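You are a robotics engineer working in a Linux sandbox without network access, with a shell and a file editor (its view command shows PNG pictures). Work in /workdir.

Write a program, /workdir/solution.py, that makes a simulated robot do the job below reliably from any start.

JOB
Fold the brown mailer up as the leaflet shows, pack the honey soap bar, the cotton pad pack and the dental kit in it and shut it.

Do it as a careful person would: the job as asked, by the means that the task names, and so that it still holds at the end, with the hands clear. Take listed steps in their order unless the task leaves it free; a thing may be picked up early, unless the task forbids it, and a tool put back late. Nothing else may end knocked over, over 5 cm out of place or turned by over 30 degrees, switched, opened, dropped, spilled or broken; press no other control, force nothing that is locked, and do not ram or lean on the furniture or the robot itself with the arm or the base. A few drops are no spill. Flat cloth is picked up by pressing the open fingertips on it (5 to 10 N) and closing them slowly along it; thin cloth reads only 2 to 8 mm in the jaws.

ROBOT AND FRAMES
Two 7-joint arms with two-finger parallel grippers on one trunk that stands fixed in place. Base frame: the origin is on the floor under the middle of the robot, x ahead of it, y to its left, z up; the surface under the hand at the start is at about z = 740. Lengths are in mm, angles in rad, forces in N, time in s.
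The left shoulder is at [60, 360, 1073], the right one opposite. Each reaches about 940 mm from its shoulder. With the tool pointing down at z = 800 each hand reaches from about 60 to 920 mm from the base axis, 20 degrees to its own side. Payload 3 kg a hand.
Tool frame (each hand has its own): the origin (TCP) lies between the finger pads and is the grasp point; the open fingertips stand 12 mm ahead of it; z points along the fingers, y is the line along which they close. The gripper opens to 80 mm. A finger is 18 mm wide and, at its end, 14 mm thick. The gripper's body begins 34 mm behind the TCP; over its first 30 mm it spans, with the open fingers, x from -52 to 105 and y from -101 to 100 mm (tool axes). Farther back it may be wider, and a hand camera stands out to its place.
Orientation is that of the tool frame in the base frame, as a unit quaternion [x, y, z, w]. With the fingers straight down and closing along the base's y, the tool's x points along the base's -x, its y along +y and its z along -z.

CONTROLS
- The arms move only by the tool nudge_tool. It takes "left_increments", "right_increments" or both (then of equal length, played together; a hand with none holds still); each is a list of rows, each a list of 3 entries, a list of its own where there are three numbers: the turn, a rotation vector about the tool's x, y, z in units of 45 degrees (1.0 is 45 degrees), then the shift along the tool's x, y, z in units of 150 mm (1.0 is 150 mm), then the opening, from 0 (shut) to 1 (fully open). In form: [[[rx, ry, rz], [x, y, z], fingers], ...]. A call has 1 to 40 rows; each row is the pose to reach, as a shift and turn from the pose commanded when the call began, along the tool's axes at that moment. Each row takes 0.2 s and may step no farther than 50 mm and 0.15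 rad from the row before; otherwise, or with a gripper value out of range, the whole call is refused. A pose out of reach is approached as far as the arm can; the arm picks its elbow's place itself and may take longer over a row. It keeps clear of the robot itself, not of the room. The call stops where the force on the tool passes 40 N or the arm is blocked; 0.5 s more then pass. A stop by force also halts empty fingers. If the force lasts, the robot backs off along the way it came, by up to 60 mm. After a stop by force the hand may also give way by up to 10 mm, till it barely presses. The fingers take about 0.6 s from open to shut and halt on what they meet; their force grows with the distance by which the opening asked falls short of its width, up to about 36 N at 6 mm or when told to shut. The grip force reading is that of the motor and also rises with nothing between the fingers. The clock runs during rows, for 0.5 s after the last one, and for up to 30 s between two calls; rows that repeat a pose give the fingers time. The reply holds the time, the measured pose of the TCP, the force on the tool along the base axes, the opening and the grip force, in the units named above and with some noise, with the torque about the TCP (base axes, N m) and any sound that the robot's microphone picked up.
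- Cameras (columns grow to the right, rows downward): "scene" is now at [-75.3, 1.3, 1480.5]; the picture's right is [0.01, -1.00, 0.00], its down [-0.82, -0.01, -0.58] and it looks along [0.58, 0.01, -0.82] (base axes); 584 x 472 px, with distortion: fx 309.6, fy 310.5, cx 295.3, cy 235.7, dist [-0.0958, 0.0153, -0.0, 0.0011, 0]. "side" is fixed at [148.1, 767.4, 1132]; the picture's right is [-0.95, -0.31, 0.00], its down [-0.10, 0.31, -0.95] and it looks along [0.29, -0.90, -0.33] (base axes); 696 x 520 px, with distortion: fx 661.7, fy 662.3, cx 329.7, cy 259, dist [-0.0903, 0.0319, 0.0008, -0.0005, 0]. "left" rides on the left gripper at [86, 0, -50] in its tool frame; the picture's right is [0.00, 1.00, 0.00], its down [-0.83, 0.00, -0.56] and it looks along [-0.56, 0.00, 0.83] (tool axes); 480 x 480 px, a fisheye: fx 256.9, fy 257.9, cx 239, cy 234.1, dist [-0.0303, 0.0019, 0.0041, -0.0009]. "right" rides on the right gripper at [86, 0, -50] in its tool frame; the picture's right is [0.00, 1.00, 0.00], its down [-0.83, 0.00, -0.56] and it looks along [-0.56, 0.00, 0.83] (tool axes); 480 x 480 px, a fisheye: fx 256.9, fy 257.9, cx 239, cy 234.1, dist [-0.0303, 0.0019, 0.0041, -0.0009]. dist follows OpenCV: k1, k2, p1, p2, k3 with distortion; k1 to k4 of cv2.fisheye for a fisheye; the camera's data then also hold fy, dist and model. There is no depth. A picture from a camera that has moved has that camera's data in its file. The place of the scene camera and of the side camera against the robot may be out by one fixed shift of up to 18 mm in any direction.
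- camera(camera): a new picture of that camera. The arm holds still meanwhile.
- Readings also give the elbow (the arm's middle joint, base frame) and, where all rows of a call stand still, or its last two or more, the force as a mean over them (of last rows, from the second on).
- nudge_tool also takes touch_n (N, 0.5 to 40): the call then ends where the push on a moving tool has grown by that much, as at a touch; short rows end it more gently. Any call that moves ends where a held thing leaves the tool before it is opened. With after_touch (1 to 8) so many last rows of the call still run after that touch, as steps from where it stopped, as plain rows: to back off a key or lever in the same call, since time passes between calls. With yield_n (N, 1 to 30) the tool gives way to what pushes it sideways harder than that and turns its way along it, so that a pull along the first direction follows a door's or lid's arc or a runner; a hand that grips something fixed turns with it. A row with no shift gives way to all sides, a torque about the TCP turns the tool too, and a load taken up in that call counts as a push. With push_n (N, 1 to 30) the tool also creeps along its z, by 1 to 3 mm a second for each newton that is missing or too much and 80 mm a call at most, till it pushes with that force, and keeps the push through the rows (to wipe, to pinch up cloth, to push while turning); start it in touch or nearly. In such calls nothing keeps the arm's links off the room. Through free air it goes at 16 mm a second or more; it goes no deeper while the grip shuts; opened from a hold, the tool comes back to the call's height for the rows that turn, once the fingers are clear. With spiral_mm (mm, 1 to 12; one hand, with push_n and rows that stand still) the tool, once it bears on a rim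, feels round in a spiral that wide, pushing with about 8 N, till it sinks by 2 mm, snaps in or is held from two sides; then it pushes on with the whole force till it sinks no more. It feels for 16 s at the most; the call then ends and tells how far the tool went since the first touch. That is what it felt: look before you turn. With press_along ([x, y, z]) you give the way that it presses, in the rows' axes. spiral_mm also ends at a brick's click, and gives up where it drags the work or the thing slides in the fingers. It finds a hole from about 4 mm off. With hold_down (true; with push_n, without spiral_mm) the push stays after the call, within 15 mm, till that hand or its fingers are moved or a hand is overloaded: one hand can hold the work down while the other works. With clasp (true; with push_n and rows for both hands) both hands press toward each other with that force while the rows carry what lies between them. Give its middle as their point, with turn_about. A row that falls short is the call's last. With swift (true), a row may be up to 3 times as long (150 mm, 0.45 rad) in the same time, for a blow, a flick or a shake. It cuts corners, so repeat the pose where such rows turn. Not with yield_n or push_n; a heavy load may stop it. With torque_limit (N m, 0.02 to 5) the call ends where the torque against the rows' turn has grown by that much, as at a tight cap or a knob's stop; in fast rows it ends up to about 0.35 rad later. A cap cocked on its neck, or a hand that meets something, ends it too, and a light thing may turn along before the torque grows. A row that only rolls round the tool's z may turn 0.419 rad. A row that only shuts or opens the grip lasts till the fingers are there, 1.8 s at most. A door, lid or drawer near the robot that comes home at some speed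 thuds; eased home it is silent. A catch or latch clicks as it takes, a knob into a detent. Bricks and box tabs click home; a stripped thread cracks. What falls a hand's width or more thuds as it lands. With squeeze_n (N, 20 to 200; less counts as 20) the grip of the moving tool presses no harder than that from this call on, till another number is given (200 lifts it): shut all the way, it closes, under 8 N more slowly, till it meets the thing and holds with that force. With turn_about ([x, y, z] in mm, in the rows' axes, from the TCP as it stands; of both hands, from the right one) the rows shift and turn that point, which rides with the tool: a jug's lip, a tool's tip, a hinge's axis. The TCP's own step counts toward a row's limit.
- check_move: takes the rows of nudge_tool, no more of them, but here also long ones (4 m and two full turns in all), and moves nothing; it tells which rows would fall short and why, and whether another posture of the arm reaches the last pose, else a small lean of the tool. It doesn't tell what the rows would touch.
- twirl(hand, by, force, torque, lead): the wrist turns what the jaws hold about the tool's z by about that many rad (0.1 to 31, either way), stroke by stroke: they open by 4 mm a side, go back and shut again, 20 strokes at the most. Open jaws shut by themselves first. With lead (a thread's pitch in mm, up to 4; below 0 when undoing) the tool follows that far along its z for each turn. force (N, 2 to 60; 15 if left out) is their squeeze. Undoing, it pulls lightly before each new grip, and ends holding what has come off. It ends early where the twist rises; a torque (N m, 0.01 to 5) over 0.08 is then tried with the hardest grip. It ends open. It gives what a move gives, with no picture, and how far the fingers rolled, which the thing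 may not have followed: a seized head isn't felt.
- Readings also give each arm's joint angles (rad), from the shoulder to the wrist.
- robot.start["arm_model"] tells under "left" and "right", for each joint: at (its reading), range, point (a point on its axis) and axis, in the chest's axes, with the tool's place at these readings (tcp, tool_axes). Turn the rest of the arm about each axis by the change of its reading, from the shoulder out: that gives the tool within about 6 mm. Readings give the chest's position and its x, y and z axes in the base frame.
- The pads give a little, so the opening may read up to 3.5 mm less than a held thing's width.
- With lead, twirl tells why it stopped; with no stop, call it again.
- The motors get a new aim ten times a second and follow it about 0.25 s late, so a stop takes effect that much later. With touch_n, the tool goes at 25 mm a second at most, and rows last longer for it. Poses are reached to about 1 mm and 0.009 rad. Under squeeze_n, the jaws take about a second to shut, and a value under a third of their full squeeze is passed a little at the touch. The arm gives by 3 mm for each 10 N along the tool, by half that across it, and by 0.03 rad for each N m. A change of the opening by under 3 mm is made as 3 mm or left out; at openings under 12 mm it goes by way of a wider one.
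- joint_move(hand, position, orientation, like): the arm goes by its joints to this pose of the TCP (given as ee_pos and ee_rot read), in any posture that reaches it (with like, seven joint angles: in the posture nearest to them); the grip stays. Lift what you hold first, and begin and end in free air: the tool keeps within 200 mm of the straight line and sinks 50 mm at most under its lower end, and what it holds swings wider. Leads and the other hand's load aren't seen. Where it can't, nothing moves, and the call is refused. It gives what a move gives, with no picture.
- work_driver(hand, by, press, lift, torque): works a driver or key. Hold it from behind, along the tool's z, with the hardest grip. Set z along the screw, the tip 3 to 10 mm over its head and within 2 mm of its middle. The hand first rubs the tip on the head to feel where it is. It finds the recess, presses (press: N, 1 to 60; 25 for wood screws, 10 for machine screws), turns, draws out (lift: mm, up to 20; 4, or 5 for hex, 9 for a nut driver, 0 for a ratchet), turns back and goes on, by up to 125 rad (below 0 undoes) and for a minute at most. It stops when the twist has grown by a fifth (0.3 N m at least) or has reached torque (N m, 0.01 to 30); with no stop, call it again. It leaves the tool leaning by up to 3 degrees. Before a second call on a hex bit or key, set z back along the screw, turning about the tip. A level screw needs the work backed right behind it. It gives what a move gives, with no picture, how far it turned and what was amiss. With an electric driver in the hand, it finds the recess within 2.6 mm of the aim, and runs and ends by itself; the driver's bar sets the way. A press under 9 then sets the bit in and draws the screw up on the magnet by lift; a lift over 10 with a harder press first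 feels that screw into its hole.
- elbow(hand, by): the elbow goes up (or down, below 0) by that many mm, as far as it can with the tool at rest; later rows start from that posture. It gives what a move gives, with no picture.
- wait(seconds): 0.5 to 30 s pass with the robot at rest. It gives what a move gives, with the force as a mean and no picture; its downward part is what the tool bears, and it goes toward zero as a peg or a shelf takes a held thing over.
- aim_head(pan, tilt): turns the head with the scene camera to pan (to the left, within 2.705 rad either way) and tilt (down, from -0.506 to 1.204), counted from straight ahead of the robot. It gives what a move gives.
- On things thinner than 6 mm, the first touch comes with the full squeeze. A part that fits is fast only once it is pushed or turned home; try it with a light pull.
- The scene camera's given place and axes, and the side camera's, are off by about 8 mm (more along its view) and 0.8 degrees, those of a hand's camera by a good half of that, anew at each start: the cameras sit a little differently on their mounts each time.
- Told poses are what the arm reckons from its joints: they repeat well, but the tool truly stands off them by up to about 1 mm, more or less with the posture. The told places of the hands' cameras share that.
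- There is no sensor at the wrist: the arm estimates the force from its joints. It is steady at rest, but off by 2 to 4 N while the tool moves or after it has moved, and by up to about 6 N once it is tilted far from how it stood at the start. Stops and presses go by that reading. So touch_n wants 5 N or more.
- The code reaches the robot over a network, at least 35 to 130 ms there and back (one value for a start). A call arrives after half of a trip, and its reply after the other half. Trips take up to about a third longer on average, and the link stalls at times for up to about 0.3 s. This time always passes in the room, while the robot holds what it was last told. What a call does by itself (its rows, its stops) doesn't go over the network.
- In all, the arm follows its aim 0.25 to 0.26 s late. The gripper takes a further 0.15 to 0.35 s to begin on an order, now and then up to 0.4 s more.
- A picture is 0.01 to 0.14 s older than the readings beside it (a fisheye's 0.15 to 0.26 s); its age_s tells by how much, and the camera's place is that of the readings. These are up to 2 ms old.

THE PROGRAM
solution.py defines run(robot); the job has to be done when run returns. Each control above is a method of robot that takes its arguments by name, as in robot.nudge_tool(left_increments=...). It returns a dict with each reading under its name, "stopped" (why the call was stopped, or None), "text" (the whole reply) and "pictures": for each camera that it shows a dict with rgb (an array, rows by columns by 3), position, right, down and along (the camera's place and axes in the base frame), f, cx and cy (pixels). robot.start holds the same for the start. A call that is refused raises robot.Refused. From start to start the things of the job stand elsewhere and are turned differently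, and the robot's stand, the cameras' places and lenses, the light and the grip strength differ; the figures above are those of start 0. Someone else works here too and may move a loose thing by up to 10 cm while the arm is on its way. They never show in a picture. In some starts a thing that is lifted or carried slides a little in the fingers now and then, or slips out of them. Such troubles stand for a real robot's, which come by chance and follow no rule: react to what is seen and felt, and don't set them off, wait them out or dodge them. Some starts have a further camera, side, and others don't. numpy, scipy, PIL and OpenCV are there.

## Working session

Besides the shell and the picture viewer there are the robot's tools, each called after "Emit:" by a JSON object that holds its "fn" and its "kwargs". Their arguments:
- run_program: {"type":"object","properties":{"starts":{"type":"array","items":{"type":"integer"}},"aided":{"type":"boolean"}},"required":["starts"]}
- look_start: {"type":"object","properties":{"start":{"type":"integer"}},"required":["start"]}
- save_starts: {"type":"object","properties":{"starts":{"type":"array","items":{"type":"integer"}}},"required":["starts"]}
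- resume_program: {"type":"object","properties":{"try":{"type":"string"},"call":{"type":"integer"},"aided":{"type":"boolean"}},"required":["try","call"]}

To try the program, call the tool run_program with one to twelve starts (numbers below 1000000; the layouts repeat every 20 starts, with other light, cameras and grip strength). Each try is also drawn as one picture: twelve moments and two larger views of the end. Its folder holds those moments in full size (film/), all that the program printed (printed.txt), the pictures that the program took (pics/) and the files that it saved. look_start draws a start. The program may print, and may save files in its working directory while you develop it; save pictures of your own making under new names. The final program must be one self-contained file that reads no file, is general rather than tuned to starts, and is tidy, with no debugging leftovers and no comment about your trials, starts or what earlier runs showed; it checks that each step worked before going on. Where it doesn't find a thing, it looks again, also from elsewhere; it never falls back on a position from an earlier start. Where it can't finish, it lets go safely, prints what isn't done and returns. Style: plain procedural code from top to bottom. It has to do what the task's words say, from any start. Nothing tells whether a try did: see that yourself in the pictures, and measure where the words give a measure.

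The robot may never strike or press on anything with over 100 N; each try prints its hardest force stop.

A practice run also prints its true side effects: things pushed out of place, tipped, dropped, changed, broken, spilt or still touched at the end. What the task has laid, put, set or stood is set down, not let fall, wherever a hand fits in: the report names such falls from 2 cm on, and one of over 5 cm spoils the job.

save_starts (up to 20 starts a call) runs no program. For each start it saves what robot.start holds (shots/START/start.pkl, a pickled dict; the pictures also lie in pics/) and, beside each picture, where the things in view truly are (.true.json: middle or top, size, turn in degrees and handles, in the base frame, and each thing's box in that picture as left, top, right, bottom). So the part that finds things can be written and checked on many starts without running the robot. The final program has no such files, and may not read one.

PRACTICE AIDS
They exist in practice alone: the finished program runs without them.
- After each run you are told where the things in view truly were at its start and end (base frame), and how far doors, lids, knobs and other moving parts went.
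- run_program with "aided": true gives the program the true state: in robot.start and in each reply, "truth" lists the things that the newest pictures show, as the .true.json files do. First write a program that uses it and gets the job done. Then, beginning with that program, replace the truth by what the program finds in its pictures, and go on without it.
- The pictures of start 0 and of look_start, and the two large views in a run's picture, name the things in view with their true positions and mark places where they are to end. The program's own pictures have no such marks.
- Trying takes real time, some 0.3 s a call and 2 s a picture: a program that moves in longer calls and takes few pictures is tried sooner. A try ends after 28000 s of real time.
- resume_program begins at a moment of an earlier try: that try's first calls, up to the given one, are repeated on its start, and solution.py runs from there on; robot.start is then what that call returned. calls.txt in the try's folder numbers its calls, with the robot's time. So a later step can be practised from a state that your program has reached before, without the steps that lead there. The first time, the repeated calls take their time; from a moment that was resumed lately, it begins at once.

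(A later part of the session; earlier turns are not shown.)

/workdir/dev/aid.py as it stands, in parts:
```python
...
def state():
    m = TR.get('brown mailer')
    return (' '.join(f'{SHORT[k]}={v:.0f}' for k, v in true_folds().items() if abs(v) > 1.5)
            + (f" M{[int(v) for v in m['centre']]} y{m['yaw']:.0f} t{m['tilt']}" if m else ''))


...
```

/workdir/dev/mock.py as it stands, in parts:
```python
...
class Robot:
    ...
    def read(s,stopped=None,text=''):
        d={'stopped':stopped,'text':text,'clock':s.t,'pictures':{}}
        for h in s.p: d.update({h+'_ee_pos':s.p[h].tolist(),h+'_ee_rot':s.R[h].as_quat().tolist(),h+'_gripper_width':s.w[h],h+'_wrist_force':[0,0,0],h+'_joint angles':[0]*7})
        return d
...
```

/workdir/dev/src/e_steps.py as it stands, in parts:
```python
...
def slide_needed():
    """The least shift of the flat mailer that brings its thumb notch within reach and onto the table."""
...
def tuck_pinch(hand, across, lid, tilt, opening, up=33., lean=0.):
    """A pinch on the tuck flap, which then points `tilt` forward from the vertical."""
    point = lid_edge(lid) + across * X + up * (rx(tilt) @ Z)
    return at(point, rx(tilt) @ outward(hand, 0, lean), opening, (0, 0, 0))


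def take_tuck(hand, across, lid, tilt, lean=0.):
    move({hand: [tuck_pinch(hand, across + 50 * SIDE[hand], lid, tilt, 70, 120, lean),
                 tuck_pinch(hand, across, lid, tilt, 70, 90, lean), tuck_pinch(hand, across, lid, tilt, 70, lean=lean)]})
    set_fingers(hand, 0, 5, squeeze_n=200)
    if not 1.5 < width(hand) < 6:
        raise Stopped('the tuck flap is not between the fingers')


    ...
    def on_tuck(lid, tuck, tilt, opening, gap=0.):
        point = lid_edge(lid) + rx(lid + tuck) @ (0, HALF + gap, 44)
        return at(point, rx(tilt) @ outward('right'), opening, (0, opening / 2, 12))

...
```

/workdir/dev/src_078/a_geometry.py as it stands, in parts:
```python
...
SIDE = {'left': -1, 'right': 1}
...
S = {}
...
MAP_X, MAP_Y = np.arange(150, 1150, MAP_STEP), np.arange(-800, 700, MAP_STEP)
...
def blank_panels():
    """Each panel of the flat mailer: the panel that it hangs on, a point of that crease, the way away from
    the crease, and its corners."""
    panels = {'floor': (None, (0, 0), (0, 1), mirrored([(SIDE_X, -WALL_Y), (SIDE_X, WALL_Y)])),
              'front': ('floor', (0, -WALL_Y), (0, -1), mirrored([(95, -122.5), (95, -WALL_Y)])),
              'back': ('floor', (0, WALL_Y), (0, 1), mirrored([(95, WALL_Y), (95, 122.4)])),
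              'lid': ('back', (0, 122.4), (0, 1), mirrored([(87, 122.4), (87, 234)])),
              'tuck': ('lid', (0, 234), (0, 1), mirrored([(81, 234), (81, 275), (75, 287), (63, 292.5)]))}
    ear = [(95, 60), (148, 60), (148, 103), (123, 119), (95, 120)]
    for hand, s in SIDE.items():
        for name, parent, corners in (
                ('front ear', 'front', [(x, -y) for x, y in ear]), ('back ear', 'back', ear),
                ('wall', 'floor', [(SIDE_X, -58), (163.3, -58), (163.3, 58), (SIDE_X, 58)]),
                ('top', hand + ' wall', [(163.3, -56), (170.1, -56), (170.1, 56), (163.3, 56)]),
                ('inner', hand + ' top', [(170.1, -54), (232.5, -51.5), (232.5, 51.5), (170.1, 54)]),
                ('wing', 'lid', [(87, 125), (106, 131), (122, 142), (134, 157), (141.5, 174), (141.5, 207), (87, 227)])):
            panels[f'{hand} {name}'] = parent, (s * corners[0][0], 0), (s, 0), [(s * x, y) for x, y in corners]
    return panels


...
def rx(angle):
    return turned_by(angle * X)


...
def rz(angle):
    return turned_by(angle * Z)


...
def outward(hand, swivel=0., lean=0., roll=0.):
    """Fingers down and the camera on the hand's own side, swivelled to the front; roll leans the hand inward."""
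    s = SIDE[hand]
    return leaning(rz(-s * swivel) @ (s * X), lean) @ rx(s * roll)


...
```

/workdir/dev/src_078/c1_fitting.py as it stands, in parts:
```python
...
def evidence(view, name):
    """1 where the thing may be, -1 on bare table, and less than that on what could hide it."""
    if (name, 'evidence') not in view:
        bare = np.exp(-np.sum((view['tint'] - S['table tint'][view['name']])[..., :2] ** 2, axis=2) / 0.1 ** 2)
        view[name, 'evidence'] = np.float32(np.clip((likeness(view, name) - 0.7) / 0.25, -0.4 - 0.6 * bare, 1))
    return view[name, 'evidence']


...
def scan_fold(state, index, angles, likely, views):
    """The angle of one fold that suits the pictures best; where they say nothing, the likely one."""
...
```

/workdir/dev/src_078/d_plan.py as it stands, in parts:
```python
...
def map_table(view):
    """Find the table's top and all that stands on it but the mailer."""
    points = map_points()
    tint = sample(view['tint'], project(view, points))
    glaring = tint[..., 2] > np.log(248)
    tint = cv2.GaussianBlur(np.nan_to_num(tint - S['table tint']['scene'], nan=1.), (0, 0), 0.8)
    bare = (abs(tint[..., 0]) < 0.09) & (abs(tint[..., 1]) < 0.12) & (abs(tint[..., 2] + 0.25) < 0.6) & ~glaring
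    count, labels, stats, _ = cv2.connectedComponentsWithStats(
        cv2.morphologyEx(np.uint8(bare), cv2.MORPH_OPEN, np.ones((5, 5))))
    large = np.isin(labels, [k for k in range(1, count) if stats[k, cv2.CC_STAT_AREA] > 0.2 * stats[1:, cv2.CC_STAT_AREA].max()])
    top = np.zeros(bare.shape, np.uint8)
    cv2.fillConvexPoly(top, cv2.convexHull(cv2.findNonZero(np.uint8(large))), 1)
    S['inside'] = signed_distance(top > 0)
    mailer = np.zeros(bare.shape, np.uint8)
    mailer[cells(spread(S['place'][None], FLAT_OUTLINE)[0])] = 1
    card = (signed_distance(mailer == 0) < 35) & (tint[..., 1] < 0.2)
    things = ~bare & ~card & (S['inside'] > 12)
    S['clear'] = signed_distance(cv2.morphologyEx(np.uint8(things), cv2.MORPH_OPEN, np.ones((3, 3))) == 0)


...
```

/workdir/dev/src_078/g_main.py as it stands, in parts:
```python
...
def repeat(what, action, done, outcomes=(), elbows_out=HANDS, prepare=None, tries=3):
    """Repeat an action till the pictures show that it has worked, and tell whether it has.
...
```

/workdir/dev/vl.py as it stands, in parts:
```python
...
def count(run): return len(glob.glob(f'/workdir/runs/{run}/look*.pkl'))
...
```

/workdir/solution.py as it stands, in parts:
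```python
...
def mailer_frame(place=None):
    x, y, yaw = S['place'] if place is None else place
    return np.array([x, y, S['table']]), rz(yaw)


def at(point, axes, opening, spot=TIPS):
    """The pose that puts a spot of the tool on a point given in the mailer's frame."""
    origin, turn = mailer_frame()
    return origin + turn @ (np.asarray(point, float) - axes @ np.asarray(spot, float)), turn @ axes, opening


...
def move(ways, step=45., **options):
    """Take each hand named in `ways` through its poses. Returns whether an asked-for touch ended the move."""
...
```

```bash
cd /workdir; for r in 080_start92 080_start94 080_start82; do echo == $r; grep -B3 -A1 -E '!! .*(stopped|force)' runs/$r/log.txt | grep -v '^##' | sed -E 's/ +/ /g' | cut -c1-420 | grep -B3 -A1 -E 'passed|40 N|40\.' | head -24; done
```

```text
== 080_start92
141 t412 roll_side:1124 raise_side:1151 fold_side:1204 |l [-98 0 9] F[ 3 -1 13] w2.7 q[ 0.6 -0.8 0.7 1.4] |r [107 -8 17] F[ 0 -1 4] w80 q[-2.2 -1.2 0.5 0.7] F=89 B=88 lfe=88 lbe=88 rfe=90 rbe=90 ro=89 rt=98 ri=54 M[493, -171, 741] y-87 t0 
142 t414 roll_side:1125 raise_side:1151 fold_side:1204 |l [-97 0 8] F[ 4 1 10] w3.1 q[ 0.6 -0.8 0.6 1.4] |r [95 -7 22] F[ 0 -2 6] w28 q[-2.1 -1.2 0.5 0.8] F=89 B=88 lfe=84 lbe=84 rfe=90 rbe=90 ro=89 rt=94 ri=68 M[493, -176, 741] y-87 t0 
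143 t417 lock_side:1162 lock_side:1698 fold_side:1205 |l [-98 0 8] F[ 4 1 10] w3.1 q[ 0.6 -0.8 0.6 1.4] |r [ 94 -27 29] F[-4 0 3] w25 q[-2.2 -1.5 0.5 1.2] F=90 B=88 lfe=83 lbe=83 rfe=90 rbe=90 ro=89 rt=97 ri=65 M[490, -177, 741] y-88 t0 
144 t418 lock_side:1168 lock_side:1698 fold_side:1205 |l [-98 -1 8] F[3 0 5] w2.7 q[ 0.6 -0.8 0.6 1.4] |r [ 96 -26 30] F[-3 1 0] w9.2 q[-2.2 -1.5 0.5 1.2] F=88 B=88 lfe=85 lbe=85 rfe=90 rbe=90 ro=90 rt=73 ri=107 M[491, -175, 742] y-88 t0 !! stopped in row 3 (left hand): the force on the tool passed its limit at 40 N (the readings are from after the stop); the commanded pose is now the measured one
--
== 080_start94
130 t392 roll_side:1124 raise_side:1151 fold_side:1204 |l [-98 -1 9] F[ 2 -3 11] w2.9 q[ 0.9 -1.1 0.9 1.5] |r [108 -8 17] F[ 1 -3 7] w80 q[ 0.1 0.9 0.3 -0.7] F=89 B=88 lfe=88 lbe=88 rfe=90 rbe=90 ro=89 rt=98 ri=55 M[484, -173, 741] y-87 t0 
131 t393 roll_side:1125 raise_side:1151 fold_side:1204 |l [-97 -1 8] F[ 3 -4 10] w2.9 q[ 0.9 -1.1 0.9 1.5] |r [97 -7 22] F[2 1 6] w29 q[ 0.1 0.9 0.3 -0.7] F=90 B=88 lfe=84 lbe=84 rfe=90 rbe=89 ro=89 rt=88 ri=78 M[485, -177, 741] y-87 t0 
132 t396 lock_side:1162 lock_side:1698 fold_side:1205 |l [-98 -1 8] F[ 3 -3 9] w2.9 q[ 0.9 -1.1 0.9 1.5] |r [ 95 -28 29] F[-2 2 3] w25 q[-0.2 0.8 0. -0.5] F=90 B=88 lfe=84 lbe=83 rfe=90 rbe=90 ro=89 rt=89 ri=76 M[481, -178, 741] y-89 t0 
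133 t398 lock_side:1168 lock_side:1698 fold_side:1205 |l [-97 -2 8] F[ 3 -4 -1] w2.9 q[ 0.9 -1.1 0.9 1.5] |r [ 98 -27 30] F[-1 1 1] w9.3 q[-0.1 0.8 0. -0.5] F=88 B=88 lfe=85 lbe=84 rfe=90 rbe=90 ro=90 rt=75 ri=106 M[481, -177, 742] y-89 t0 !! stopped in row 2 (left hand): the force on the tool passed its limit at 40 N (the readings are from after the stop); the commanded pose is now the measured one
--
== 080_start82
9 t14 survey:657 survey:1665 run:1517 M[403, -296, 741] y-85 t0 
12 t18 slide_flat:889 |r [-1 34 9] F[0 0 0] w80 q[-0. 0.1 0.1 -1.1] M[403, -296, 741] y-85 t0 
13 t22 touch_down:269 slide_flat:890 |r [-1 35 3] F[ 0 -1 2] w80 q[-0. 0.1 0.1 -1.1] M[403, -296, 741] y-85 t0 !! stopped in row 14 (right hand): the force on the tool changed by as much as was asked; the commanded pose now lies on the row's line, as far along as the tool got
14 t26 slide_flat:891 |r [ 3 73 3] F[ 1 -1 0] w80 q[-0. 0.1 0.1 -1.1] M[417, -294, 742] y-85 t0 !! stopped in row 18 (right hand): the force on the tool passed its limit at 40 N (the readings are from after the stop); the commanded pose is now the measured one
--
--
136 t395 roll_side:1118 raise_side:1151 fold_side:1204 |l [-99 0 10] F[ 1 -1 10] w3.0 q[ 0.9 -1. 1. 1.4] |r [254 -8 46] F[ 2 -1 -1] w50 q[-2.3 -0.7 0.6 0. ] F=84 B=89 lfe=88 lbe=88 rfe=92 rbe=93 ro=30 M[523, -247, 742] y-84 t0 
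137 t397 roll_side:1119 raise_side:1151 fold_side:1204 |l [-99 0 10] F[-1 -2 10] w3.0 q[ 0.9 -1. 1. 1.4] |r [225 -9 84] F[ 2 0 -2] w64 q[-2.1 -0.6 0.6 0. ] F=84 B=89 lfe=88 lbe=89 rfe=92 rbe=93 ro=47 rt=4 ri=4 M[523, -247, 742] y-84 t0 
138 t400 roll_side:1120 raise_side:1151 fold_side:1204 |l [-99 0 10] F[ 1 -1 9] w3.0 q[ 0.9 -1. 1. 1.4] |r [154 -8 96] F[3 0 0] w80 q[-2. -0.5 0.6 0.1] F=84 B=89 lfe=88 lbe=89 rfe=92 rbe=93 ro=83 rt=7 ri=6 M[524, -246, 742] y-84 t0 
139 t406 roll_side:1124 raise_side:1151 fold_side:1204 |l [-99 0 10] F[0 0 2] w3.0 q[ 0.9 -1. 1. 1.4] |r [107 -8 17] F[-1 -1 0] w80 q[-2.3 -0.7 0.4 0.2] F=84 B=89 lfe=88 lbe=88 rfe=89 rbe=91 ro=89 rt=88 ri=66 M[524, -247, 741] y-84 t0 !! stopped in row 23 (right hand): the force on the tool passed its limit at 40 N (the readings are from after the stop); the commanded pose is now the measured one
--
```

```bash
cd /workdir; cat dev/src/c0_camera.py dev/src/c1_fitting.py; sed -n '1,/^def look/p' dev/src/c2_looking.py; awk 'length>120' solution.py | wc -l; wc -l solution.py
```

```text
# ---------------------------------------------------------------- pictures

# Each thing's tint against the table's: its hue, the slack in that, and its least strength.
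COLOURS = {'mailer': (-36, 28, 0.31), SOAP: (-76, 24, 0.45), PADS: (30, 28, 0.35), KIT: (167, 28, 0.28)}
BLEED = 0.55                                    # pixels by which a colour spreads past its thing's edge
# How far a hand's camera and the scene camera may sit off their told places and axes.
MOUNT_LEEWAY = (np.array([3, 3, 4, 0.4, 0.4, 0.4]), np.array([6, 6, 8, 0.7, 0.7, 0.7]))


def shoot(camera):
    """A picture, with its tint (log red over green, log blue over green) and its log brightness."""
    view = dict(S['robot'].camera(camera=camera)['pictures'][camera], name=camera)
    red, green, blue = np.moveaxis(np.log(cv2.GaussianBlur(view['rgb'].astype(np.float32), (0, 0), 0.7) + 4), 2, 0)
    view['tint'] = np.dstack([red - green, blue - green, green])
    view['told axes'] = np.column_stack([view['right'], view['down'], view['along']])
    return view


def camera_pose(view, nudge=0.):
    """The camera's place and axes, corrected for how it really sits on its mount."""
    error = S['mount'][view['name']] + nudge
    return view['position'] + view['told axes'] @ error[:3], view['told axes'] @ turned_by(error[3:])


def project(view, points, nudge=0.):
    position, axes = camera_pose(view, nudge)
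    x, y, z = np.moveaxis((points - position) @ axes, -1, 0)
    k = view['dist']
    if view['model'] == 'fisheye':
        radius = np.hypot(x, y) + 1e-9
        angle = np.minimum(np.arctan2(radius, z), 1.5)
        scale = angle * np.polyval([k[3], k[2], k[1], k[0], 1], angle ** 2) / radius
        u, v = x * scale, y * scale
    else:
        a, b = np.clip(x / np.maximum(z, 1), -1.5, 1.5), np.clip(y / np.maximum(z, 1), -1.5, 1.5)
        square = a * a + b * b
        scale = np.polyval([k[4], k[1], k[0], 1], square)
        u = a * scale + 2 * k[2] * a * b + k[3] * (square + 2 * a * a)
        v = b * scale + k[2] * (square + 2 * b * b) + 2 * k[3] * a * b
    return np.stack([view['cx'] + view['f'] * u, view['cy'] + view['fy'] * v], -1)


def sample(image, pixels):
    """The image's values at these pixels, and NaN outside it."""
    flat = pixels.reshape(-1, 2).astype(np.float32)
    padded = np.resize(flat, (len(flat) // 1000 + 1, 1000, 2))
    values = cv2.remap(image, padded, None, cv2.INTER_LINEAR, borderValue=(np.nan,) * 4)
    return values.reshape(-1, *image.shape[2:])[:len(flat)].reshape(*pixels.shape[:-1], *image.shape[2:])


def commonest(tints):
    """The tint that most of these share."""
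    tints = tints[np.isfinite(tints[:, 0])]
    middle = np.median(tints, axis=0)
    for radius in (0.12, 0.08, 0.06, 0.06):
        weights = np.exp(-np.sum((tints - middle)[:, :2] ** 2, axis=1) / radius ** 2) + 1e-12
        middle = np.average(tints, axis=0, weights=weights)
    return middle


def map_points(height=0.):
    return np.dstack([*np.meshgrid(MAP_X, MAP_Y, indexing='ij'), np.full((len(MAP_X), len(MAP_Y)), S['table'] + height)])


# ---------------------------------------------------------------- fitting a model to the pictures
# A model is a tree of flat panels. Its state is x, y, z, yaw, pitch and roll of the first, then the folds.

def polygon_points(corners, spacing, start=0.5):
    """Points along a polygon's sides, with the way along the side and the way out of the polygon."""
    corners = np.array([(x, y, 0.) for x, y in corners])
    rows = []
    for a, b in zip(corners, np.roll(corners, -1, axis=0)):
        along, count = (b - a) / np.linalg.norm(b - a), max(1, round(np.linalg.norm(b - a) / spacing))
        out = np.cross(along, Z) * np.sign(np.cross(along, Z) @ (a - corners.mean(axis=0)))
        rows += [(a + (b - a) * (k + start) / count, along, out) for k in range(count)]
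    return np.array(rows)


def build_model(name, panels, half, spacing):
    outlines = [polygon_points(panel[3], spacing) for panel in panels.values()]
    sides = np.array([np.resize(polygon_points(panel[3], 1000), (8, 3, 3)) for panel in panels.values()])
    return {'name': name, 'panels': panels, 'half': half, 'outline': np.vstack(outlines),
            'owner': np.repeat(np.arange(len(panels)), [len(outline) for outline in outlines]),
            'normals': sides[:, :, 2], 'limits': np.sum(sides[:, :, 0] * sides[:, :, 2], axis=2),
            'polygons': [polygon_points(panel[3], 50, 0)[:, 0] for panel in panels.values()]}


def good_model(name, length, breadth, height):
    corners = mirrored([(length / 2, -breadth / 2), (length / 2, breadth / 2)])
    return build_model(name, {name: (None, (0, 0), (0, 1), corners)}, height / 2, 4)


MAILER = build_model('mailer', PANELS, HALF, 7)
FOLDS = list(PANELS)[1:]


def panel_poses(model, state):
    poses, folds = {}, iter(state[6:])
    for name, (parent, crease, away, _) in model['panels'].items():
        if parent is None:
            poses[name] = rz(state[3]) @ ry(state[4]) @ rx(state[5]), state[:3]
        else:
            (turn, origin), crease = poses[parent], np.array([*crease, 0.])
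            bend = turned_by(next(folds) * np.array([away[1], -away[0], 0.]))
            poses[name] = turn @ bend, origin + turn @ (crease - bend @ crease)
    return np.array([turn for turn, _ in poses.values()]), np.array([origin for _, origin in poses.values()])


def placed(poses, owner, points):
    return np.einsum('nij,nj->ni', poses[0][owner], points) + poses[1][owner]


def likeness(view, name):
    """How much each pixel has this thing's colour, from 0 to 1."""
    if name not in view:
        hue, slack, strength = COLOURS[name]
        red, blue, _ = np.moveaxis(view['tint'] - S['table tint'][view['name']], 2, 0)
        view[name] = np.float32(np.minimum(np.hypot(red, blue) / strength, 1) * (view['tint'][..., 2] > 2.8)
                                * np.exp(-(wrap(np.degrees(np.arctan2(blue, red)) - hue) / slack) ** 4))
    return view[name]


def evidence(view, name):
    """1 where the thing may be, -1 on bare table, and less than that on what could hide it."""
    if (name, 'evidence') not in view:
        bare = np.exp(-np.sum((view['tint'] - S['table tint'][view['name']])[..., :2] ** 2, axis=2) / 0.1 ** 2)
        view[name, 'evidence'] = np.float32(np.clip((likeness(view, name) - 0.7) / 0.25, -0.4 - 0.6 * bare, 1))
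    return view[name, 'evidence']


def find_flat(model, views, height, allowed=True):
    """The state in which the model, lying flat anywhere, matches its colour best, and that match (1 at most)."""
    maps = np.array([sample(likeness(view, model['name']), project(view, map_points(height))) for view in views])
    colour = np.float32(allowed * np.nansum(maps ** 4, axis=0) / np.maximum(np.isfinite(maps).sum(axis=0), 1))
    middle = int(np.linalg.norm(model['outline'][:, 0], axis=1).max() / MAP_STEP) + 4
    best = None, -np.inf
    for yaw in range(0, 360 if model is MAILER else 180, 5):
        shape = np.zeros((2 * middle + 1,) * 2, np.float32)
        for corners in model['polygons']:
            cv2.fillPoly(shape, [np.int32(16 * (middle + (corners @ rz(yaw).T)[:, 1::-1] / MAP_STEP))], 1, shift=4)
        ring = cv2.dilate(shape, np.ones((5, 5))) - shape
        match = cv2.filter2D(colour, -1, shape / shape.sum() - ring / ring.sum(), borderType=cv2.BORDER_CONSTANT)
        i, j = np.unravel_index(np.argmax(match), match.shape)
        if match[i, j] > best[1]:
            state = [MAP_X[i], MAP_Y[j], S['table'] + height, yaw] + [0.] * (len(model['panels']) + 1)
            best = np.array(state, float), match[i, j]
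    return best


def visible_edges(model, poses, view, chosen=slice(None)):
    """Points of the panels' edges that the camera sees, and whether another panel shows behind them."""
    camera, (turns, origins), owner = camera_pose(view)[0], poses, model['owner'][chosen]
    points, along, out = np.moveaxis(model['outline'][chosen], 1, 0)
    beside = np.cross(along, points - np.einsum('nji,nj->ni', turns[owner], camera - origins[owner]))
    beside *= np.where(np.sum(beside * out, axis=1) < 0, -1, 1)[:, None] / np.linalg.norm(beside, axis=1)[:, None]
    points = points + model['half'] * np.sign(beside[:, 2:]) * Z
    rays = placed(poses, owner, points + 2.5 * beside) - camera
    eyes, local = np.einsum('kji,kj->ki', turns, camera - origins), np.einsum('kji,nj->kni', turns, rays)
    share = -eyes[:, None, 2] / (local[..., 2] + 1e-9)
    hits = eyes[:, None] + share[..., None] * local
    inside = np.all(hits @ np.swapaxes(model['normals'], 1, 2) < model['limits'][:, None] + 1, axis=2) & (share > 0)
    behind = (np.where(inside, share, np.inf).min(axis=0) - 1) * np.linalg.norm(rays, axis=1)
    seen = behind > 10
    pixels = project(view, placed(poses, owner, points)[seen])
    normals = project(view, camera + rays[seen]) - pixels
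    tangents = project(view, placed(poses, owner, points + along)[seen]) - pixels
    tangents /= np.linalg.norm(tangents, axis=1)[:, None] + 1e-9
    normals -= tangents * np.sum(normals * tangents, axis=1)[:, None]
    normals /= np.linalg.norm(normals, axis=1)[:, None] + 1e-9
    return owner[seen], points[seen], pixels, normals, np.isfinite(behind[seen])


def find_edges(view, name, pixels, normals, within, reach):
    """How far along each normal the picture's edge lies, in pixels, and how clear it is."""
    steps = np.arange(-reach - 1.5, reach + 1.6, 0.5)
    across = (normals @ [[0, 1], [-1, 0]])[:, None, None] * np.array([-1.5, 0, 1.5])[:, None]
    probes = pixels[:, None, None] + normals[:, None, None] * steps[:, None, None] + across
    colour, light = (sample(image, probes).mean(axis=2) for image in (likeness(view, name), view['tint'][..., 2]))
    shading = np.minimum(colour[:, 4:], colour[:, :-4]) * np.tanh(np.abs(light[:, 4:] - light[:, :-4]) / 0.3) / 2
    drop = np.nan_to_num(np.where(within[:, None], shading, colour[:, :-4] - colour[:, 4:]))
    peak = 1 + np.argmax(drop[:, 1:-1] * np.exp(-(steps[3:-3] / reach) ** 2 / 2), axis=1)
    before, top, after = (drop[np.arange(len(drop)), peak + k] for k in (-1, 0, 1))
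    fraction = np.clip((before - after) / np.minimum(before - 2 * top + after, -1e-3) / 2, -1, 1)
    return steps[peak + 2] + fraction / 2 - BLEED * ~within, np.clip((top - 0.06) / 0.4, 0, 1)


def coverage(model, poses, views):
    """The evidence in all the pixels that the model covers."""
    sizes = [len(corners) for corners in model['polygons']]
    points = placed(poses, np.repeat(np.arange(len(sizes)), sizes), np.vstack(model['polygons']))
    total = 0.
    for view in views:
        mask = np.zeros(view['rgb'].shape[:2], np.uint8)
        for corners in np.split(np.int32(project(view, points) * 16), np.cumsum(sizes)[:-1]):
            cv2.fillPoly(mask, [corners], 1, shift=4)
        total += cv2.mean(evidence(view, model['name']), mask)[0] * cv2.countNonZero(mask) * (1 + (view['name'] == 'scene'))
    return total


def scan_fold(state, index, angles, likely, views):
    """The angle of one fold that suits the pictures best; where they say nothing, the likely one."""
    scores = []
    for angle in angles:
        poses = panel_poses(MAILER, np.where(np.arange(len(state)) == index, angle, state))
        score = coverage(MAILER, poses, views) - 2 * min(abs(angle - likely), 60)
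        for view in views:
            _, _, pixels, normals, within = visible_edges(MAILER, poses, view, MAILER['owner'] == index - 5)
            _, clearness = find_edges(view, 'mailer', pixels, normals, within, 2)
            score += 12 * np.sum(clearness - 0.3)
        scores.append(score)
    return angles[np.argmax(scores)]


def refine(model, state, leeway, views, reaches=(8, 5, 3, 3, 2), calibrate=False):
    """Draw the model's edges onto those in the pictures; `leeway` says how far each number may move.

    Returns the state and the share of the outline that was found. With `calibrate`, the cameras' mounts are fitted too.
    """
    cameras = sorted({view['name'] for view in views}) if calibrate else []
    leeway = np.concatenate([leeway, *(MOUNT_LEEWAY[camera == 'scene'] for camera in cameras)])
    likely, count = np.append(state, np.zeros(6 * len(cameras))), len(state)
    for reach in reaches:
        now = np.concatenate([state, *(S['mount'][camera] for camera in cameras)])
        poses = panel_poses(model, state)
        nudged = [panel_poses(model, state + 0.1 * change) for change in np.eye(count)]
        matrix, pull, found = np.diag(leeway ** -2.), (likely - now) / leeway ** 2, []
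        for view in views:
            owner, points, pixels, normals, within = visible_edges(model, poses, view)
            offsets, clearness = find_edges(view, model['name'], pixels, normals, within, reach)
            moved = [project(view, placed(other, owner, points)) for other in nudged]
            for camera in cameras:
                moved += [project(view, placed(poses, owner, points), 0.1 * change * (camera == view['name']))
                          for change in np.eye(6)]
            slopes = np.sum((np.array(moved) - pixels) * normals, axis=2) / 0.1
            weights = clearness / (1 + (2.5 * offsets / reach) ** 2) / (4 + 8 * within)
            matrix += slopes * weights @ slopes.T
            pull += slopes * weights @ offsets
            found += list(((clearness > 0.3) & (abs(offsets) < 1.6))[~within])
        now = now + np.linalg.solve(matrix, pull)
        state = now[:count]
        S['mount'].update(zip(cameras, now[count:].reshape(-1, 6)))
    return state, np.sum(found) / max(len(found), 1)


# ---------------------------------------------------------------- looking at the mailer

FOLD_RANGE = {'front': (0, 100), 'back': (0, 100), 'lid': (-70, 95), 'tuck': (-10, 125), 'ear': (-8, 130),
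              'wall': (0, 91), 'top': (-5, 105), 'inner': (-5, 115), 'wing': (-8, 130)}


def mailer_state(folds):
    x, y, yaw = S['place']
    return np.array([x, y, S['table'] + HALF, yaw, 0, 0, *(folds[name] for name in FOLDS)], float)


def shift_to_fit(state, views, steps):
    """Slide and turn the mailer's model, step by step, to where it covers most card."""
    best = coverage(MAILER, panel_poses(MAILER, state), views)
    for step in steps:
        for _ in range(12):
            others = [state + sign * step * size * np.eye(len(state))[index]
                      for index, size in ((0, 1), (1, 1), (3, 0.4)) for sign in (-1, 1)]
            scores = [coverage(MAILER, panel_poses(MAILER, other), views) for other in others]
            if max(scores) <= best:
                break
            state, best = others[np.argmax(scores)], max(scores)
    return state, best


def fit_mailer(views, outcomes):
    """Fit the mailer's place and folds, starting from what the last step may have made of them, or nothing."""
    guesses = [mailer_state({**S['fold'], **outcome}) for outcome in (*outcomes, {})]
    state, _ = max((shift_to_fit(guess, views, (24, 8, 3)) for guess in guesses), key=lambda fit: fit[1])
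    likely = state.copy()
    hidden = [f'{hand} {part}' for hand in S['locked'] for part in ('front ear', 'back ear', 'top', 'inner')]
    leeway = np.array([20, 20, 0.01, 10, 0.01, 0.01] + [0.01 if name in hidden else 8 for name in FOLDS])
    limits = np.array([FOLD_RANGE[name.split()[-1]] for name in FOLDS])
    for reaches in ((8, 5, 3), (5, 3, 3, 2)):
        for index, (name, (low, high)) in enumerate(zip(FOLDS, limits), 6):
            angles = state[index] + 7 * np.arange(np.ceil((low - state[index]) / 7), (high - state[index]) / 7)
            state[index] = 90 if name in hidden else scan_fold(state, index, [state[index], *angles], likely[index], views)
        state, found = refine(MAILER, state, leeway, views, reaches)
        state[6:] = np.clip(state[6:], *limits.T)
    return state, found


def views_from(vantage):
    try:
        move({hand: parked(hand, vantage) for hand in HANDS})
    except Stopped:
        withdraw()
    return [shoot(camera) for camera in ('scene', *HANDS)]


def look(outcomes=()):
14
1527 solution.py
```

```bash
cd /workdir; for f in dev/src/*.py; do awk -v f=$f 'length>120{print f":"NR": "$0}' $f; done
```

```text
dev/src/a_geometry.py:63:                 ('wing', 'lid', [(87, 125), (106, 131), (122, 142), (134, 157), (141.5, 174), (141.5, 207), (87, 227)])):
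dev/src/c0_camera.py:64:     return np.dstack([*np.meshgrid(MAP_X, MAP_Y, indexing='ij'), np.full((len(MAP_X), len(MAP_Y)), S['table'] + height)])
dev/src/c1_fitting.py:134:         total += cv2.mean(evidence(view, model['name']), mask)[0] * cv2.countNonZero(mask) * (1 + (view['name'] == 'scene'))
dev/src/c2_looking.py:39:             state[index] = 90 if name in hidden else scan_fold(state, index, [state[index], *angles], likely[index], views)
dev/src/c2_looking.py:95:         bare = (np.minimum(S['inside'], S['clear']) > 20) & (abs(np.linalg.norm(points - mailer_frame()[0], axis=2) - 320) < 90)
dev/src/d_plan.py:39:     large = np.isin(labels, [k for k in range(1, count) if stats[k, cv2.CC_STAT_AREA] > 0.2 * stats[1:, cv2.CC_STAT_AREA].max()])
dev/src/e_steps.py:417:                  tuck_pinch(hand, across, lid, tilt, 70, 90, lean), tuck_pinch(hand, across, lid, tilt, 70, lean=lean)]})
dev/src/e_steps.py:528:     move({'right': [on_tuck(lid, tuck, -10, 80, 80), on_tuck(lid, tuck, tilt, 80, 40), on_tuck(lid, tuck, tilt, 80, 6)]})
dev/src/f_packing.py:22:         return at((-38, np.interp(above, (0, 11), (-9, -14)), 40.5 + above), rz(-2.3) @ rx(8) @ outward('left'), opening)
dev/src/g_main.py:35:         repeat('slide the mailer within reach', slide_flat, lambda: np.linalg.norm(slide_needed()) < 15, (), (), tries=2)
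dev/src/g_main.py:55:         require(f'crease the {hand} side', partial(crease_side, hand), lambda: fold[wall] > 20, [{wall: 28}], prepare=ready)
dev/src/g_main.py:57:                 [{'front': 88, 'back': 88, wall: 90, top: 90, inner: 90}, {wall: 52, top: 35, inner: 60}], prepare=ready)
dev/src/g_main.py:74:     require('raise the lid', raise_lid, lambda: fold['lid'] > -18 and fold['tuck'] > 45, [{'lid': 5, 'tuck': 68}], ['right'])
dev/src/g_main.py:77:     require('press the lid home', press_lid, lambda: S['pressed'] and fold['lid'] > 78, [{'lid': 90, 'tuck': 89}], ['right'])
```

```bash
cd /workdir; python3 - <<'E'
def rep(f,*pairs):
    p='dev/src/'+f; s=open(p).read()
    for a,b in pairs:
        assert s.count(a)==1,(f,a); s=s.replace(a,b)
    open(p,'w').write(s)
rep('a_geometry.py',
("""    ear = [(95, 60), (148, 60), (148, 103), (123, 119), (95, 120)]
""","""    ear = [(95, 60), (148, 60), (148, 103), (123, 119), (95, 120)]
    wing = [(87, 125), (106, 131), (122, 142), (134, 157), (141.5, 174), (141.5, 207), (87, 227)]
"""),
("""('wing', 'lid', [(87, 125), (106, 131), (122, 142), (134, 157), (141.5, 174), (141.5, 207), (87, 227)])):""","""('wing', 'lid', wing)):"""))
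rep('c0_camera.py',
("""    return np.dstack([*np.meshgrid(MAP_X, MAP_Y, indexing='ij'), np.full((len(MAP_X), len(MAP_Y)), S['table'] + height)])""",
"""    x, y = np.meshgrid(MAP_X, MAP_Y, indexing='ij')
    return np.dstack([x, y, np.full(x.shape, S['table'] + height)])"""))
rep('c1_fitting.py',
("""        total += cv2.mean(evidence(view, model['name']), mask)[0] * cv2.countNonZero(mask) * (1 + (view['name'] == 'scene'))""",
"""        weight = 2 if view['name'] == 'scene' else 1
        total += weight * cv2.mean(evidence(view, model['name']), mask)[0] * cv2.countNonZero(mask)"""))
rep('c2_looking.py',
("""            angles = state[index] + 7 * np.arange(np.ceil((low - state[index]) / 7), (high - state[index]) / 7)
            state[index] = 90 if name in hidden else scan_fold(state, index, [state[index], *angles], likely[index], views)""",
"""            now = state[index]
            angles = [now, *(now + 7 * np.arange(np.ceil((low - now) / 7), (high - now) / 7))]
            state[index] = 90 if name in hidden else scan_fold(state, index, angles, likely[index], views)"""),
("""        bare = (np.minimum(S['inside'], S['clear']) > 20) & (abs(np.linalg.norm(points - mailer_frame()[0], axis=2) - 320) < 90)""",
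"""        around = abs(np.linalg.norm(points - mailer_frame()[0], axis=2) - 320) < 90
        bare = around & (np.minimum(S['inside'], S['clear']) > 20)"""))
rep('d_plan.py',
("""    count, labels, stats, _ = cv2.connectedComponentsWithStats(
        cv2.morphologyEx(np.uint8(bare), cv2.MORPH_OPEN, np.ones((5, 5))))
    large = np.isin(labels, [k for k in range(1, count) if stats[k, cv2.CC_STAT_AREA] > 0.2 * stats[1:, cv2.CC_STAT_AREA].max()])""",
"""    _, labels, stats, _ = cv2.connectedComponentsWithStats(
        cv2.morphologyEx(np.uint8(bare), cv2.MORPH_OPEN, np.ones((5, 5))))
    areas = stats[1:, cv2.CC_STAT_AREA]
    large = np.isin(labels, 1 + np.flatnonzero(areas > 0.2 * areas.max()))"""))
rep('e_steps.py',
("""    move({hand: [tuck_pinch(hand, across + 50 * SIDE[hand], lid, tilt, 70, 120, lean),
                 tuck_pinch(hand, across, lid, tilt, 70, 90, lean), tuck_pinch(hand, across, lid, tilt, 70, lean=lean)]})""",
"""    move({hand: [tuck_pinch(hand, across + aside * SIDE[hand], lid, tilt, 70, up, lean)
                 for aside, up in ((50, 120), (0, 90), (0, 33))]})"""),
("""    move({'right': [on_tuck(lid, tuck, -10, 80, 80), on_tuck(lid, tuck, tilt, 80, 40), on_tuck(lid, tuck, tilt, 80, 6)]})""",
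"""    move({'right': [on_tuck(lid, tuck, angle, 80, gap) for angle, gap in ((-10, 80), (tilt, 40), (tilt, 6))]})"""))
rep('f_packing.py',
("""        return at((-38, np.interp(above, (0, 11), (-9, -14)), 40.5 + above), rz(-2.3) @ rx(8) @ outward('left'), opening)""",
"""        axes = rz(-2.3) @ rx(8) @ outward('left')
        return at((-38, np.interp(above, (0, 11), (-9, -14)), 40.5 + above), axes, opening)"""))
rep('g_main.py',
("""        repeat('slide the mailer within reach', slide_flat, lambda: np.linalg.norm(slide_needed()) < 15, (), (), tries=2)""",
"""        repeat('slide the mailer within reach', slide_flat, lambda: np.linalg.norm(slide_needed()) < 15, (), (),
               tries=2)"""),
("""lambda: fold[wall] > 20, [{wall: 28}], prepare=ready)""","""lambda: fold[wall] > 20, [{wall: 28}],
                prepare=ready)"""),
("""{wall: 52, top: 35, inner: 60}], prepare=ready)""","""{wall: 52, top: 35, inner: 60}],
                prepare=ready)"""),
("""fold['tuck'] > 45, [{'lid': 5, 'tuck': 68}], ['right'])""","""fold['tuck'] > 45,
            [{'lid': 5, 'tuck': 68}], ['right'])"""),
("""fold['lid'] > 78, [{'lid': 90, 'tuck': 89}], ['right'])""","""fold['lid'] > 78,
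            [{'lid': 90, 'tuck': 89}], ['right'])"""))
E
dev/build.sh; awk 'length>120' solution.py | wc -l; time python3 dev/mock.py 080_start84 | tail; cp solution.py dev/clean_081.py
```

```text
0
The mailer is folded, packed and shut.
real	0m42.640s
user	0m42.471s
sys	0m0.224s
```

Emit:
{"fn": "run_program", "kwargs": {"starts": [107,109,112,102,100,101,103,104,105,106,110,111], "aided": false}}

```text
start 107: the program ran to its end; ended at 976 s after 363 calls; force stops 1, the hardest at 40 N; side effects: none; picture: runs/081_start107/film.png
truly, at the start (base frame, mm): brown mailer middle [587.0, -199.0, 741.0], turned 142.0 degrees; honey soap bar middle [506.0, 230.0, 753.0], turned 171.0 degrees; brown mailer inside top [584.0, -202.0, 743.0], turned 142.0 degrees; cotton pad pack middle [479.0, 151.0, 752.0], turned 164.0 degrees; dental kit middle [455.0, 81.0, 752.0], turned 158.0 degrees; brown mailer back wall middle [531.0, -270.0, 741.0], turned to -0.0 degrees (shut 90.0, open 0.0); brown mailer lid middle [477.0, -340.0, 741.0], turned to -0.0 degrees (shut 90.0, open 0.0); welcome goods tray middle [482.0, 159.0, 744.0], turned 161.0 degrees; brown mailer left lid wing middle [564.0, -408.0, 741.0], turned to 0.0 degrees (shut 90.0, open 0.0); brown mailer left back ear middle [627.0, -343.0, 741.0], turned to 0.0 degrees (shut 90.0, open 0.0); brown mailer right lid wing middle [389.0, -272.0, 741.0], turned to 0.0 degrees (shut 90.0, open 0.0); brown mailer tuck flap middle [425.0, -407.0, 741.0], turned to -0.0 degrees (shut 90.0, open 0.0); brown mailer right back ear middle [437.0, -195.0, 741.0], turned to 0.0 degrees (shut 90.0, open 0.0); brown mailer left outer wall middle [690.0, -280.0, 741.0], turned to -0.0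 degrees (shut 90.0, open 0.0); brown mailer right outer wall middle [484.0, -118.0, 741.0], turned to -0.0 degrees (shut 90.0, open 0.0); brown mailer left wall top middle [718.0, -302.0, 741.0], turned to 0.0 degrees (shut 90.0, open 0.0)
truly, at the end (base frame, mm): brown mailer middle [428.0, -119.0, 741.0], turned -86.0 degrees; honey soap bar middle [458.0, -80.0, 752.0], turned -85.0 degrees; brown mailer inside top [432.0, -118.0, 743.0], turned -86.0 degrees; cotton pad pack middle [454.0, -159.0, 751.0], turned -86.0 degrees; dental kit middle [414.0, -116.0, 751.0], turned -92.0 degrees; brown mailer left wall top middle [422.0, -24.0, 807.0], turned to 88.9 degrees (shut 90.0, open 0.0); brown mailer right wall top middle [434.0, -214.0, 807.0], turned to 86.8 degrees (shut 90.0, open 0.0); brown mailer left outer wall middle [422.0, -20.0, 774.0], turned to 89.6 degrees (shut 90.0, open 0.0); brown mailer right front ear middle [402.0, -216.0, 773.0], turned to 89.5 degrees (shut 90.0, open 0.0); brown mailer right outer wall middle [435.0, -217.0, 774.0], turned to 89.6 degrees (shut 90.0, open 0.0); brown mailer left lid wing middle [424.0, -33.0, 780.0], turned to 92.1 degrees (shut 90.0, open 0.0); brown mailer right lid wing middle [435.0, -204.0, 780.0], turned to 92.5 degrees (shut 90.0, open 0.0); brown mailer left front ear middle [390.0, -26.0, 773.0], turned to 89.5 degrees (shut 90.0, open 0.0); brown mailer left inner wall middle [422.0, -28.0, 775.0], turned to 90.4 degrees (shut 90.0, open 0.0); brown mailer right inner wall middle [434.0, -210.0, 775.0], turned to 92.5 degrees (shut 90.0, open 0.0); brown mailer left back ear middle [453.0, -22.0, 772.0], turned to 89.5 degrees (shut 90.0, open 0.0)
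truly, parts that move: brown mailer back wall turns from 90 (shut) to 0 (open) degrees: -0 at the start, -0 to 137.6 on the way, 91 at the end; brown mailer lid turns from 90 (shut) to 0 (open) degrees: -0 at the start, -73.4 to 91.4 on the way, 91.4 at the end; brown mailer left lid wing turns from 90 (shut) to 0 (open) degrees: 0 at the start, -1.3 to 155.4 on the way, 92.1 at the end; brown mailer left back ear turns from 90 (shut) to 0 (open) degrees: 0 at the start, -0.3 to 158.1 on the way, 89.5 at the end; brown mailer right lid wing turns from 90 (shut) to 0 (open) degrees: 0 at the start, -0.7 to 156 on the way, 92.5 at the end; brown mailer tuck flap turns from 90 (shut) to 0 (open) degrees: -0 at the start, -2.2 to 121.9 on the way, 88.2 at the end; brown mailer right back ear turns from 90 (shut) to 0 (open) degrees: 0 at the start, 0 to 160.1 on the way, 89.5 at the end; brown mailer left outer wall turns from 90 (shut) to 0 (open) degrees: -0 at the start, -2.4 to 90.1 on the way, 89.6 at the end
Broken off (lock the right side): stopped in row 2 (left hand): the force on the tool passed its limit at 40 N (the readings are from after the stop); the commanded pose is now the measured one.
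The mailer is folded, packed and shut.

start 109: the program ran to its end; ended at 901 s after 341 calls; force stops 0; side effects: none; picture: runs/081_start109/film.png
truly, at the start (base frame, mm): brown mailer middle [530.0, -153.0, 741.0], turned -162.0 degrees; honey soap bar middle [510.0, 265.0, 753.0], turned 152.0 degrees; brown mailer inside top [531.0, -157.0, 743.0], turned -162.0 degrees; cotton pad pack middle [459.0, 200.0, 752.0], turned 146.0 degrees; dental kit middle [414.0, 141.0, 752.0], turned 140.0 degrees; welcome goods tray middle [464.0, 206.0, 744.0], turned 142.0 degrees; brown mailer front wall middle [502.0, -68.0, 741.0], turned to 0.0 degrees (shut 90.0, open 0.0); brown mailer back wall middle [558.0, -239.0, 741.0], turned to -0.0 degrees (shut 90.0, open 0.0); brown mailer left outer wall middle [654.0, -112.0, 741.0], turned to -0.0 degrees (shut 90.0, open 0.0); brown mailer right outer wall middle [405.0, -194.0, 741.0], turned to -0.0 degrees (shut 90.0, open 0.0); brown mailer left front ear middle [617.0, -31.0, 741.0], turned to -0.0 degrees (shut 90.0, open 0.0); brown mailer right front ear middle [388.0, -106.0, 741.0], turned to -0.0 degrees (shut 90.0, open 0.0); brown mailer left back ear middle [672.0, -200.0, 741.0], turned to 0.0 degrees (shut 90.0, open 0.0); brown mailer right back ear middle [443.0, -275.0, 741.0], turned to 0.0 degrees (shut 90.0, open 0.0); brown mailer left wall top middle [688.0, -101.0, 741.0], turned to 0.0 degrees (shut 90.0, open 0.0); brown mailer right wall top middle [371.0, -205.0, 741.0], turned to 0.0 degrees (shut 90.0, open 0.0)
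truly, at the end (base frame, mm): brown mailer middle [431.0, -118.0, 741.0], turned -85.0 degrees; honey soap bar middle [461.0, -79.0, 752.0], turned -86.0 degrees; brown mailer inside top [435.0, -117.0, 743.0], turned -85.0 degrees; cotton pad pack middle [467.0, -156.0, 751.0], turned -87.0 degrees; dental kit middle [423.0, -109.0, 751.0], turned -85.0 degrees; brown mailer left wall top middle [424.0, -23.0, 807.0], turned to 89.2 degrees (shut 90.0, open 0.0); brown mailer right wall top middle [439.0, -212.0, 807.0], turned to 84.7 degrees (shut 90.0, open 0.0); brown mailer left outer wall middle [424.0, -19.0, 774.0], turned to 89.6 degrees (shut 90.0, open 0.0); brown mailer left lid wing middle [426.0, -32.0, 780.0], turned to 92.4 degrees (shut 90.0, open 0.0); brown mailer left inner wall middle [424.0, -26.0, 775.0], turned to 90.2 degrees (shut 90.0, open 0.0); brown mailer left front ear middle [392.0, -25.0, 773.0], turned to 89.5 degrees (shut 90.0, open 0.0); brown mailer right front ear middle [407.0, -215.0, 773.0], turned to 89.5 degrees (shut 90.0, open 0.0); brown mailer right outer wall middle [439.0, -216.0, 774.0], turned to 89.6 degrees (shut 90.0, open 0.0); brown mailer right lid wing middle [439.0, -204.0, 780.0], turned to 91.0 degrees (shut 90.0, open 0.0); brown mailer left back ear middle [455.0, -20.0, 772.0], turned to 89.5 degrees (shut 90.0, open 0.0); brown mailer right inner wall middle [439.0, -209.0, 775.0], turned to 94.7 degrees (shut 90.0, open 0.0)
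truly, parts that move: brown mailer front wall turns from 90 (shut) to 0 (open) degrees: 0 at the start, -38 to 121.1 on the way, 89.4 at the end; brown mailer back wall turns from 90 (shut) to 0 (open) degrees: -0 at the start, -0 to 138 on the way, 90.9 at the end; brown mailer left outer wall turns from 90 (shut) to 0 (open) degrees: -0 at the start, -2.7 to 90.1 on the way, 89.6 at the end; brown mailer right outer wall turns from 90 (shut) to 0 (open) degrees: -0 at the start, -0 to 90.3 on the way, 89.6 at the end; brown mailer left front ear turns from 90 (shut) to 0 (open) degrees: -0 at the start, -0 to 159.8 on the way, 89.5 at the end; brown mailer right front ear turns from 90 (shut) to 0 (open) degrees: -0 at the start, -0 to 159.9 on the way, 89.5 at the end; brown mailer left back ear turns from 90 (shut) to 0 (open) degrees: 0 at the start, -0.5 to 159.3 on the way, 89.5 at the end; brown mailer right back ear turns from 90 (shut) to 0 (open) degrees: 0 at the start, 0 to 158.9 on the way, 89.5 at the end
The mailer is folded, packed and shut.

start 112: the program ran to its end; ended at 932 s after 355 calls; force stops 0; side effects: none; picture: runs/081_start112/film.png
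truly, at the start (base frame, mm): brown mailer middle [475.0, -120.0, 741.0], turned 143.0 degrees; honey soap bar middle [503.0, 227.0, 753.0], turned 82.0 degrees; brown mailer inside top [473.0, -123.0, 743.0], turned 143.0 degrees; cotton pad pack middle [424.0, 254.0, 752.0], turned 75.0 degrees; dental kit middle [354.0, 277.0, 752.0], turned 69.0 degrees; brown mailer left wall top middle [608.0, -221.0, 741.0], turned to 0.0 degrees (shut 90.0, open 0.0); brown mailer left outer wall middle [580.0, -199.0, 741.0], turned to -0.0 degrees (shut 90.0, open 0.0); brown mailer left inner wall middle [636.0, -242.0, 741.0], turned to 0.0 degrees (shut 90.0, open 0.0); brown mailer left front ear middle [625.0, -122.0, 741.0], turned to -0.0 degrees (shut 90.0, open 0.0); brown mailer left back ear middle [518.0, -263.0, 741.0], turned to 0.0 degrees (shut 90.0, open 0.0); brown mailer front wall middle [530.0, -48.0, 741.0], turned to 0.0 degrees (shut 90.0, open 0.0); brown mailer back wall middle [421.0, -191.0, 741.0], turned to -0.0 degrees (shut 90.0, open 0.0); brown mailer left lid wing middle [455.0, -329.0, 741.0], turned to 0.0 degrees (shut 90.0, open 0.0); mailer leaflet middle [860.0, -120.0, 873.0], turned -111.0 degrees; brown mailer lid middle [367.0, -262.0, 741.0], turned to -0.0 degrees (shut 90.0, open 0.0); welcome goods tray middle [432.0, 251.0, 744.0], turned 72.0 degrees
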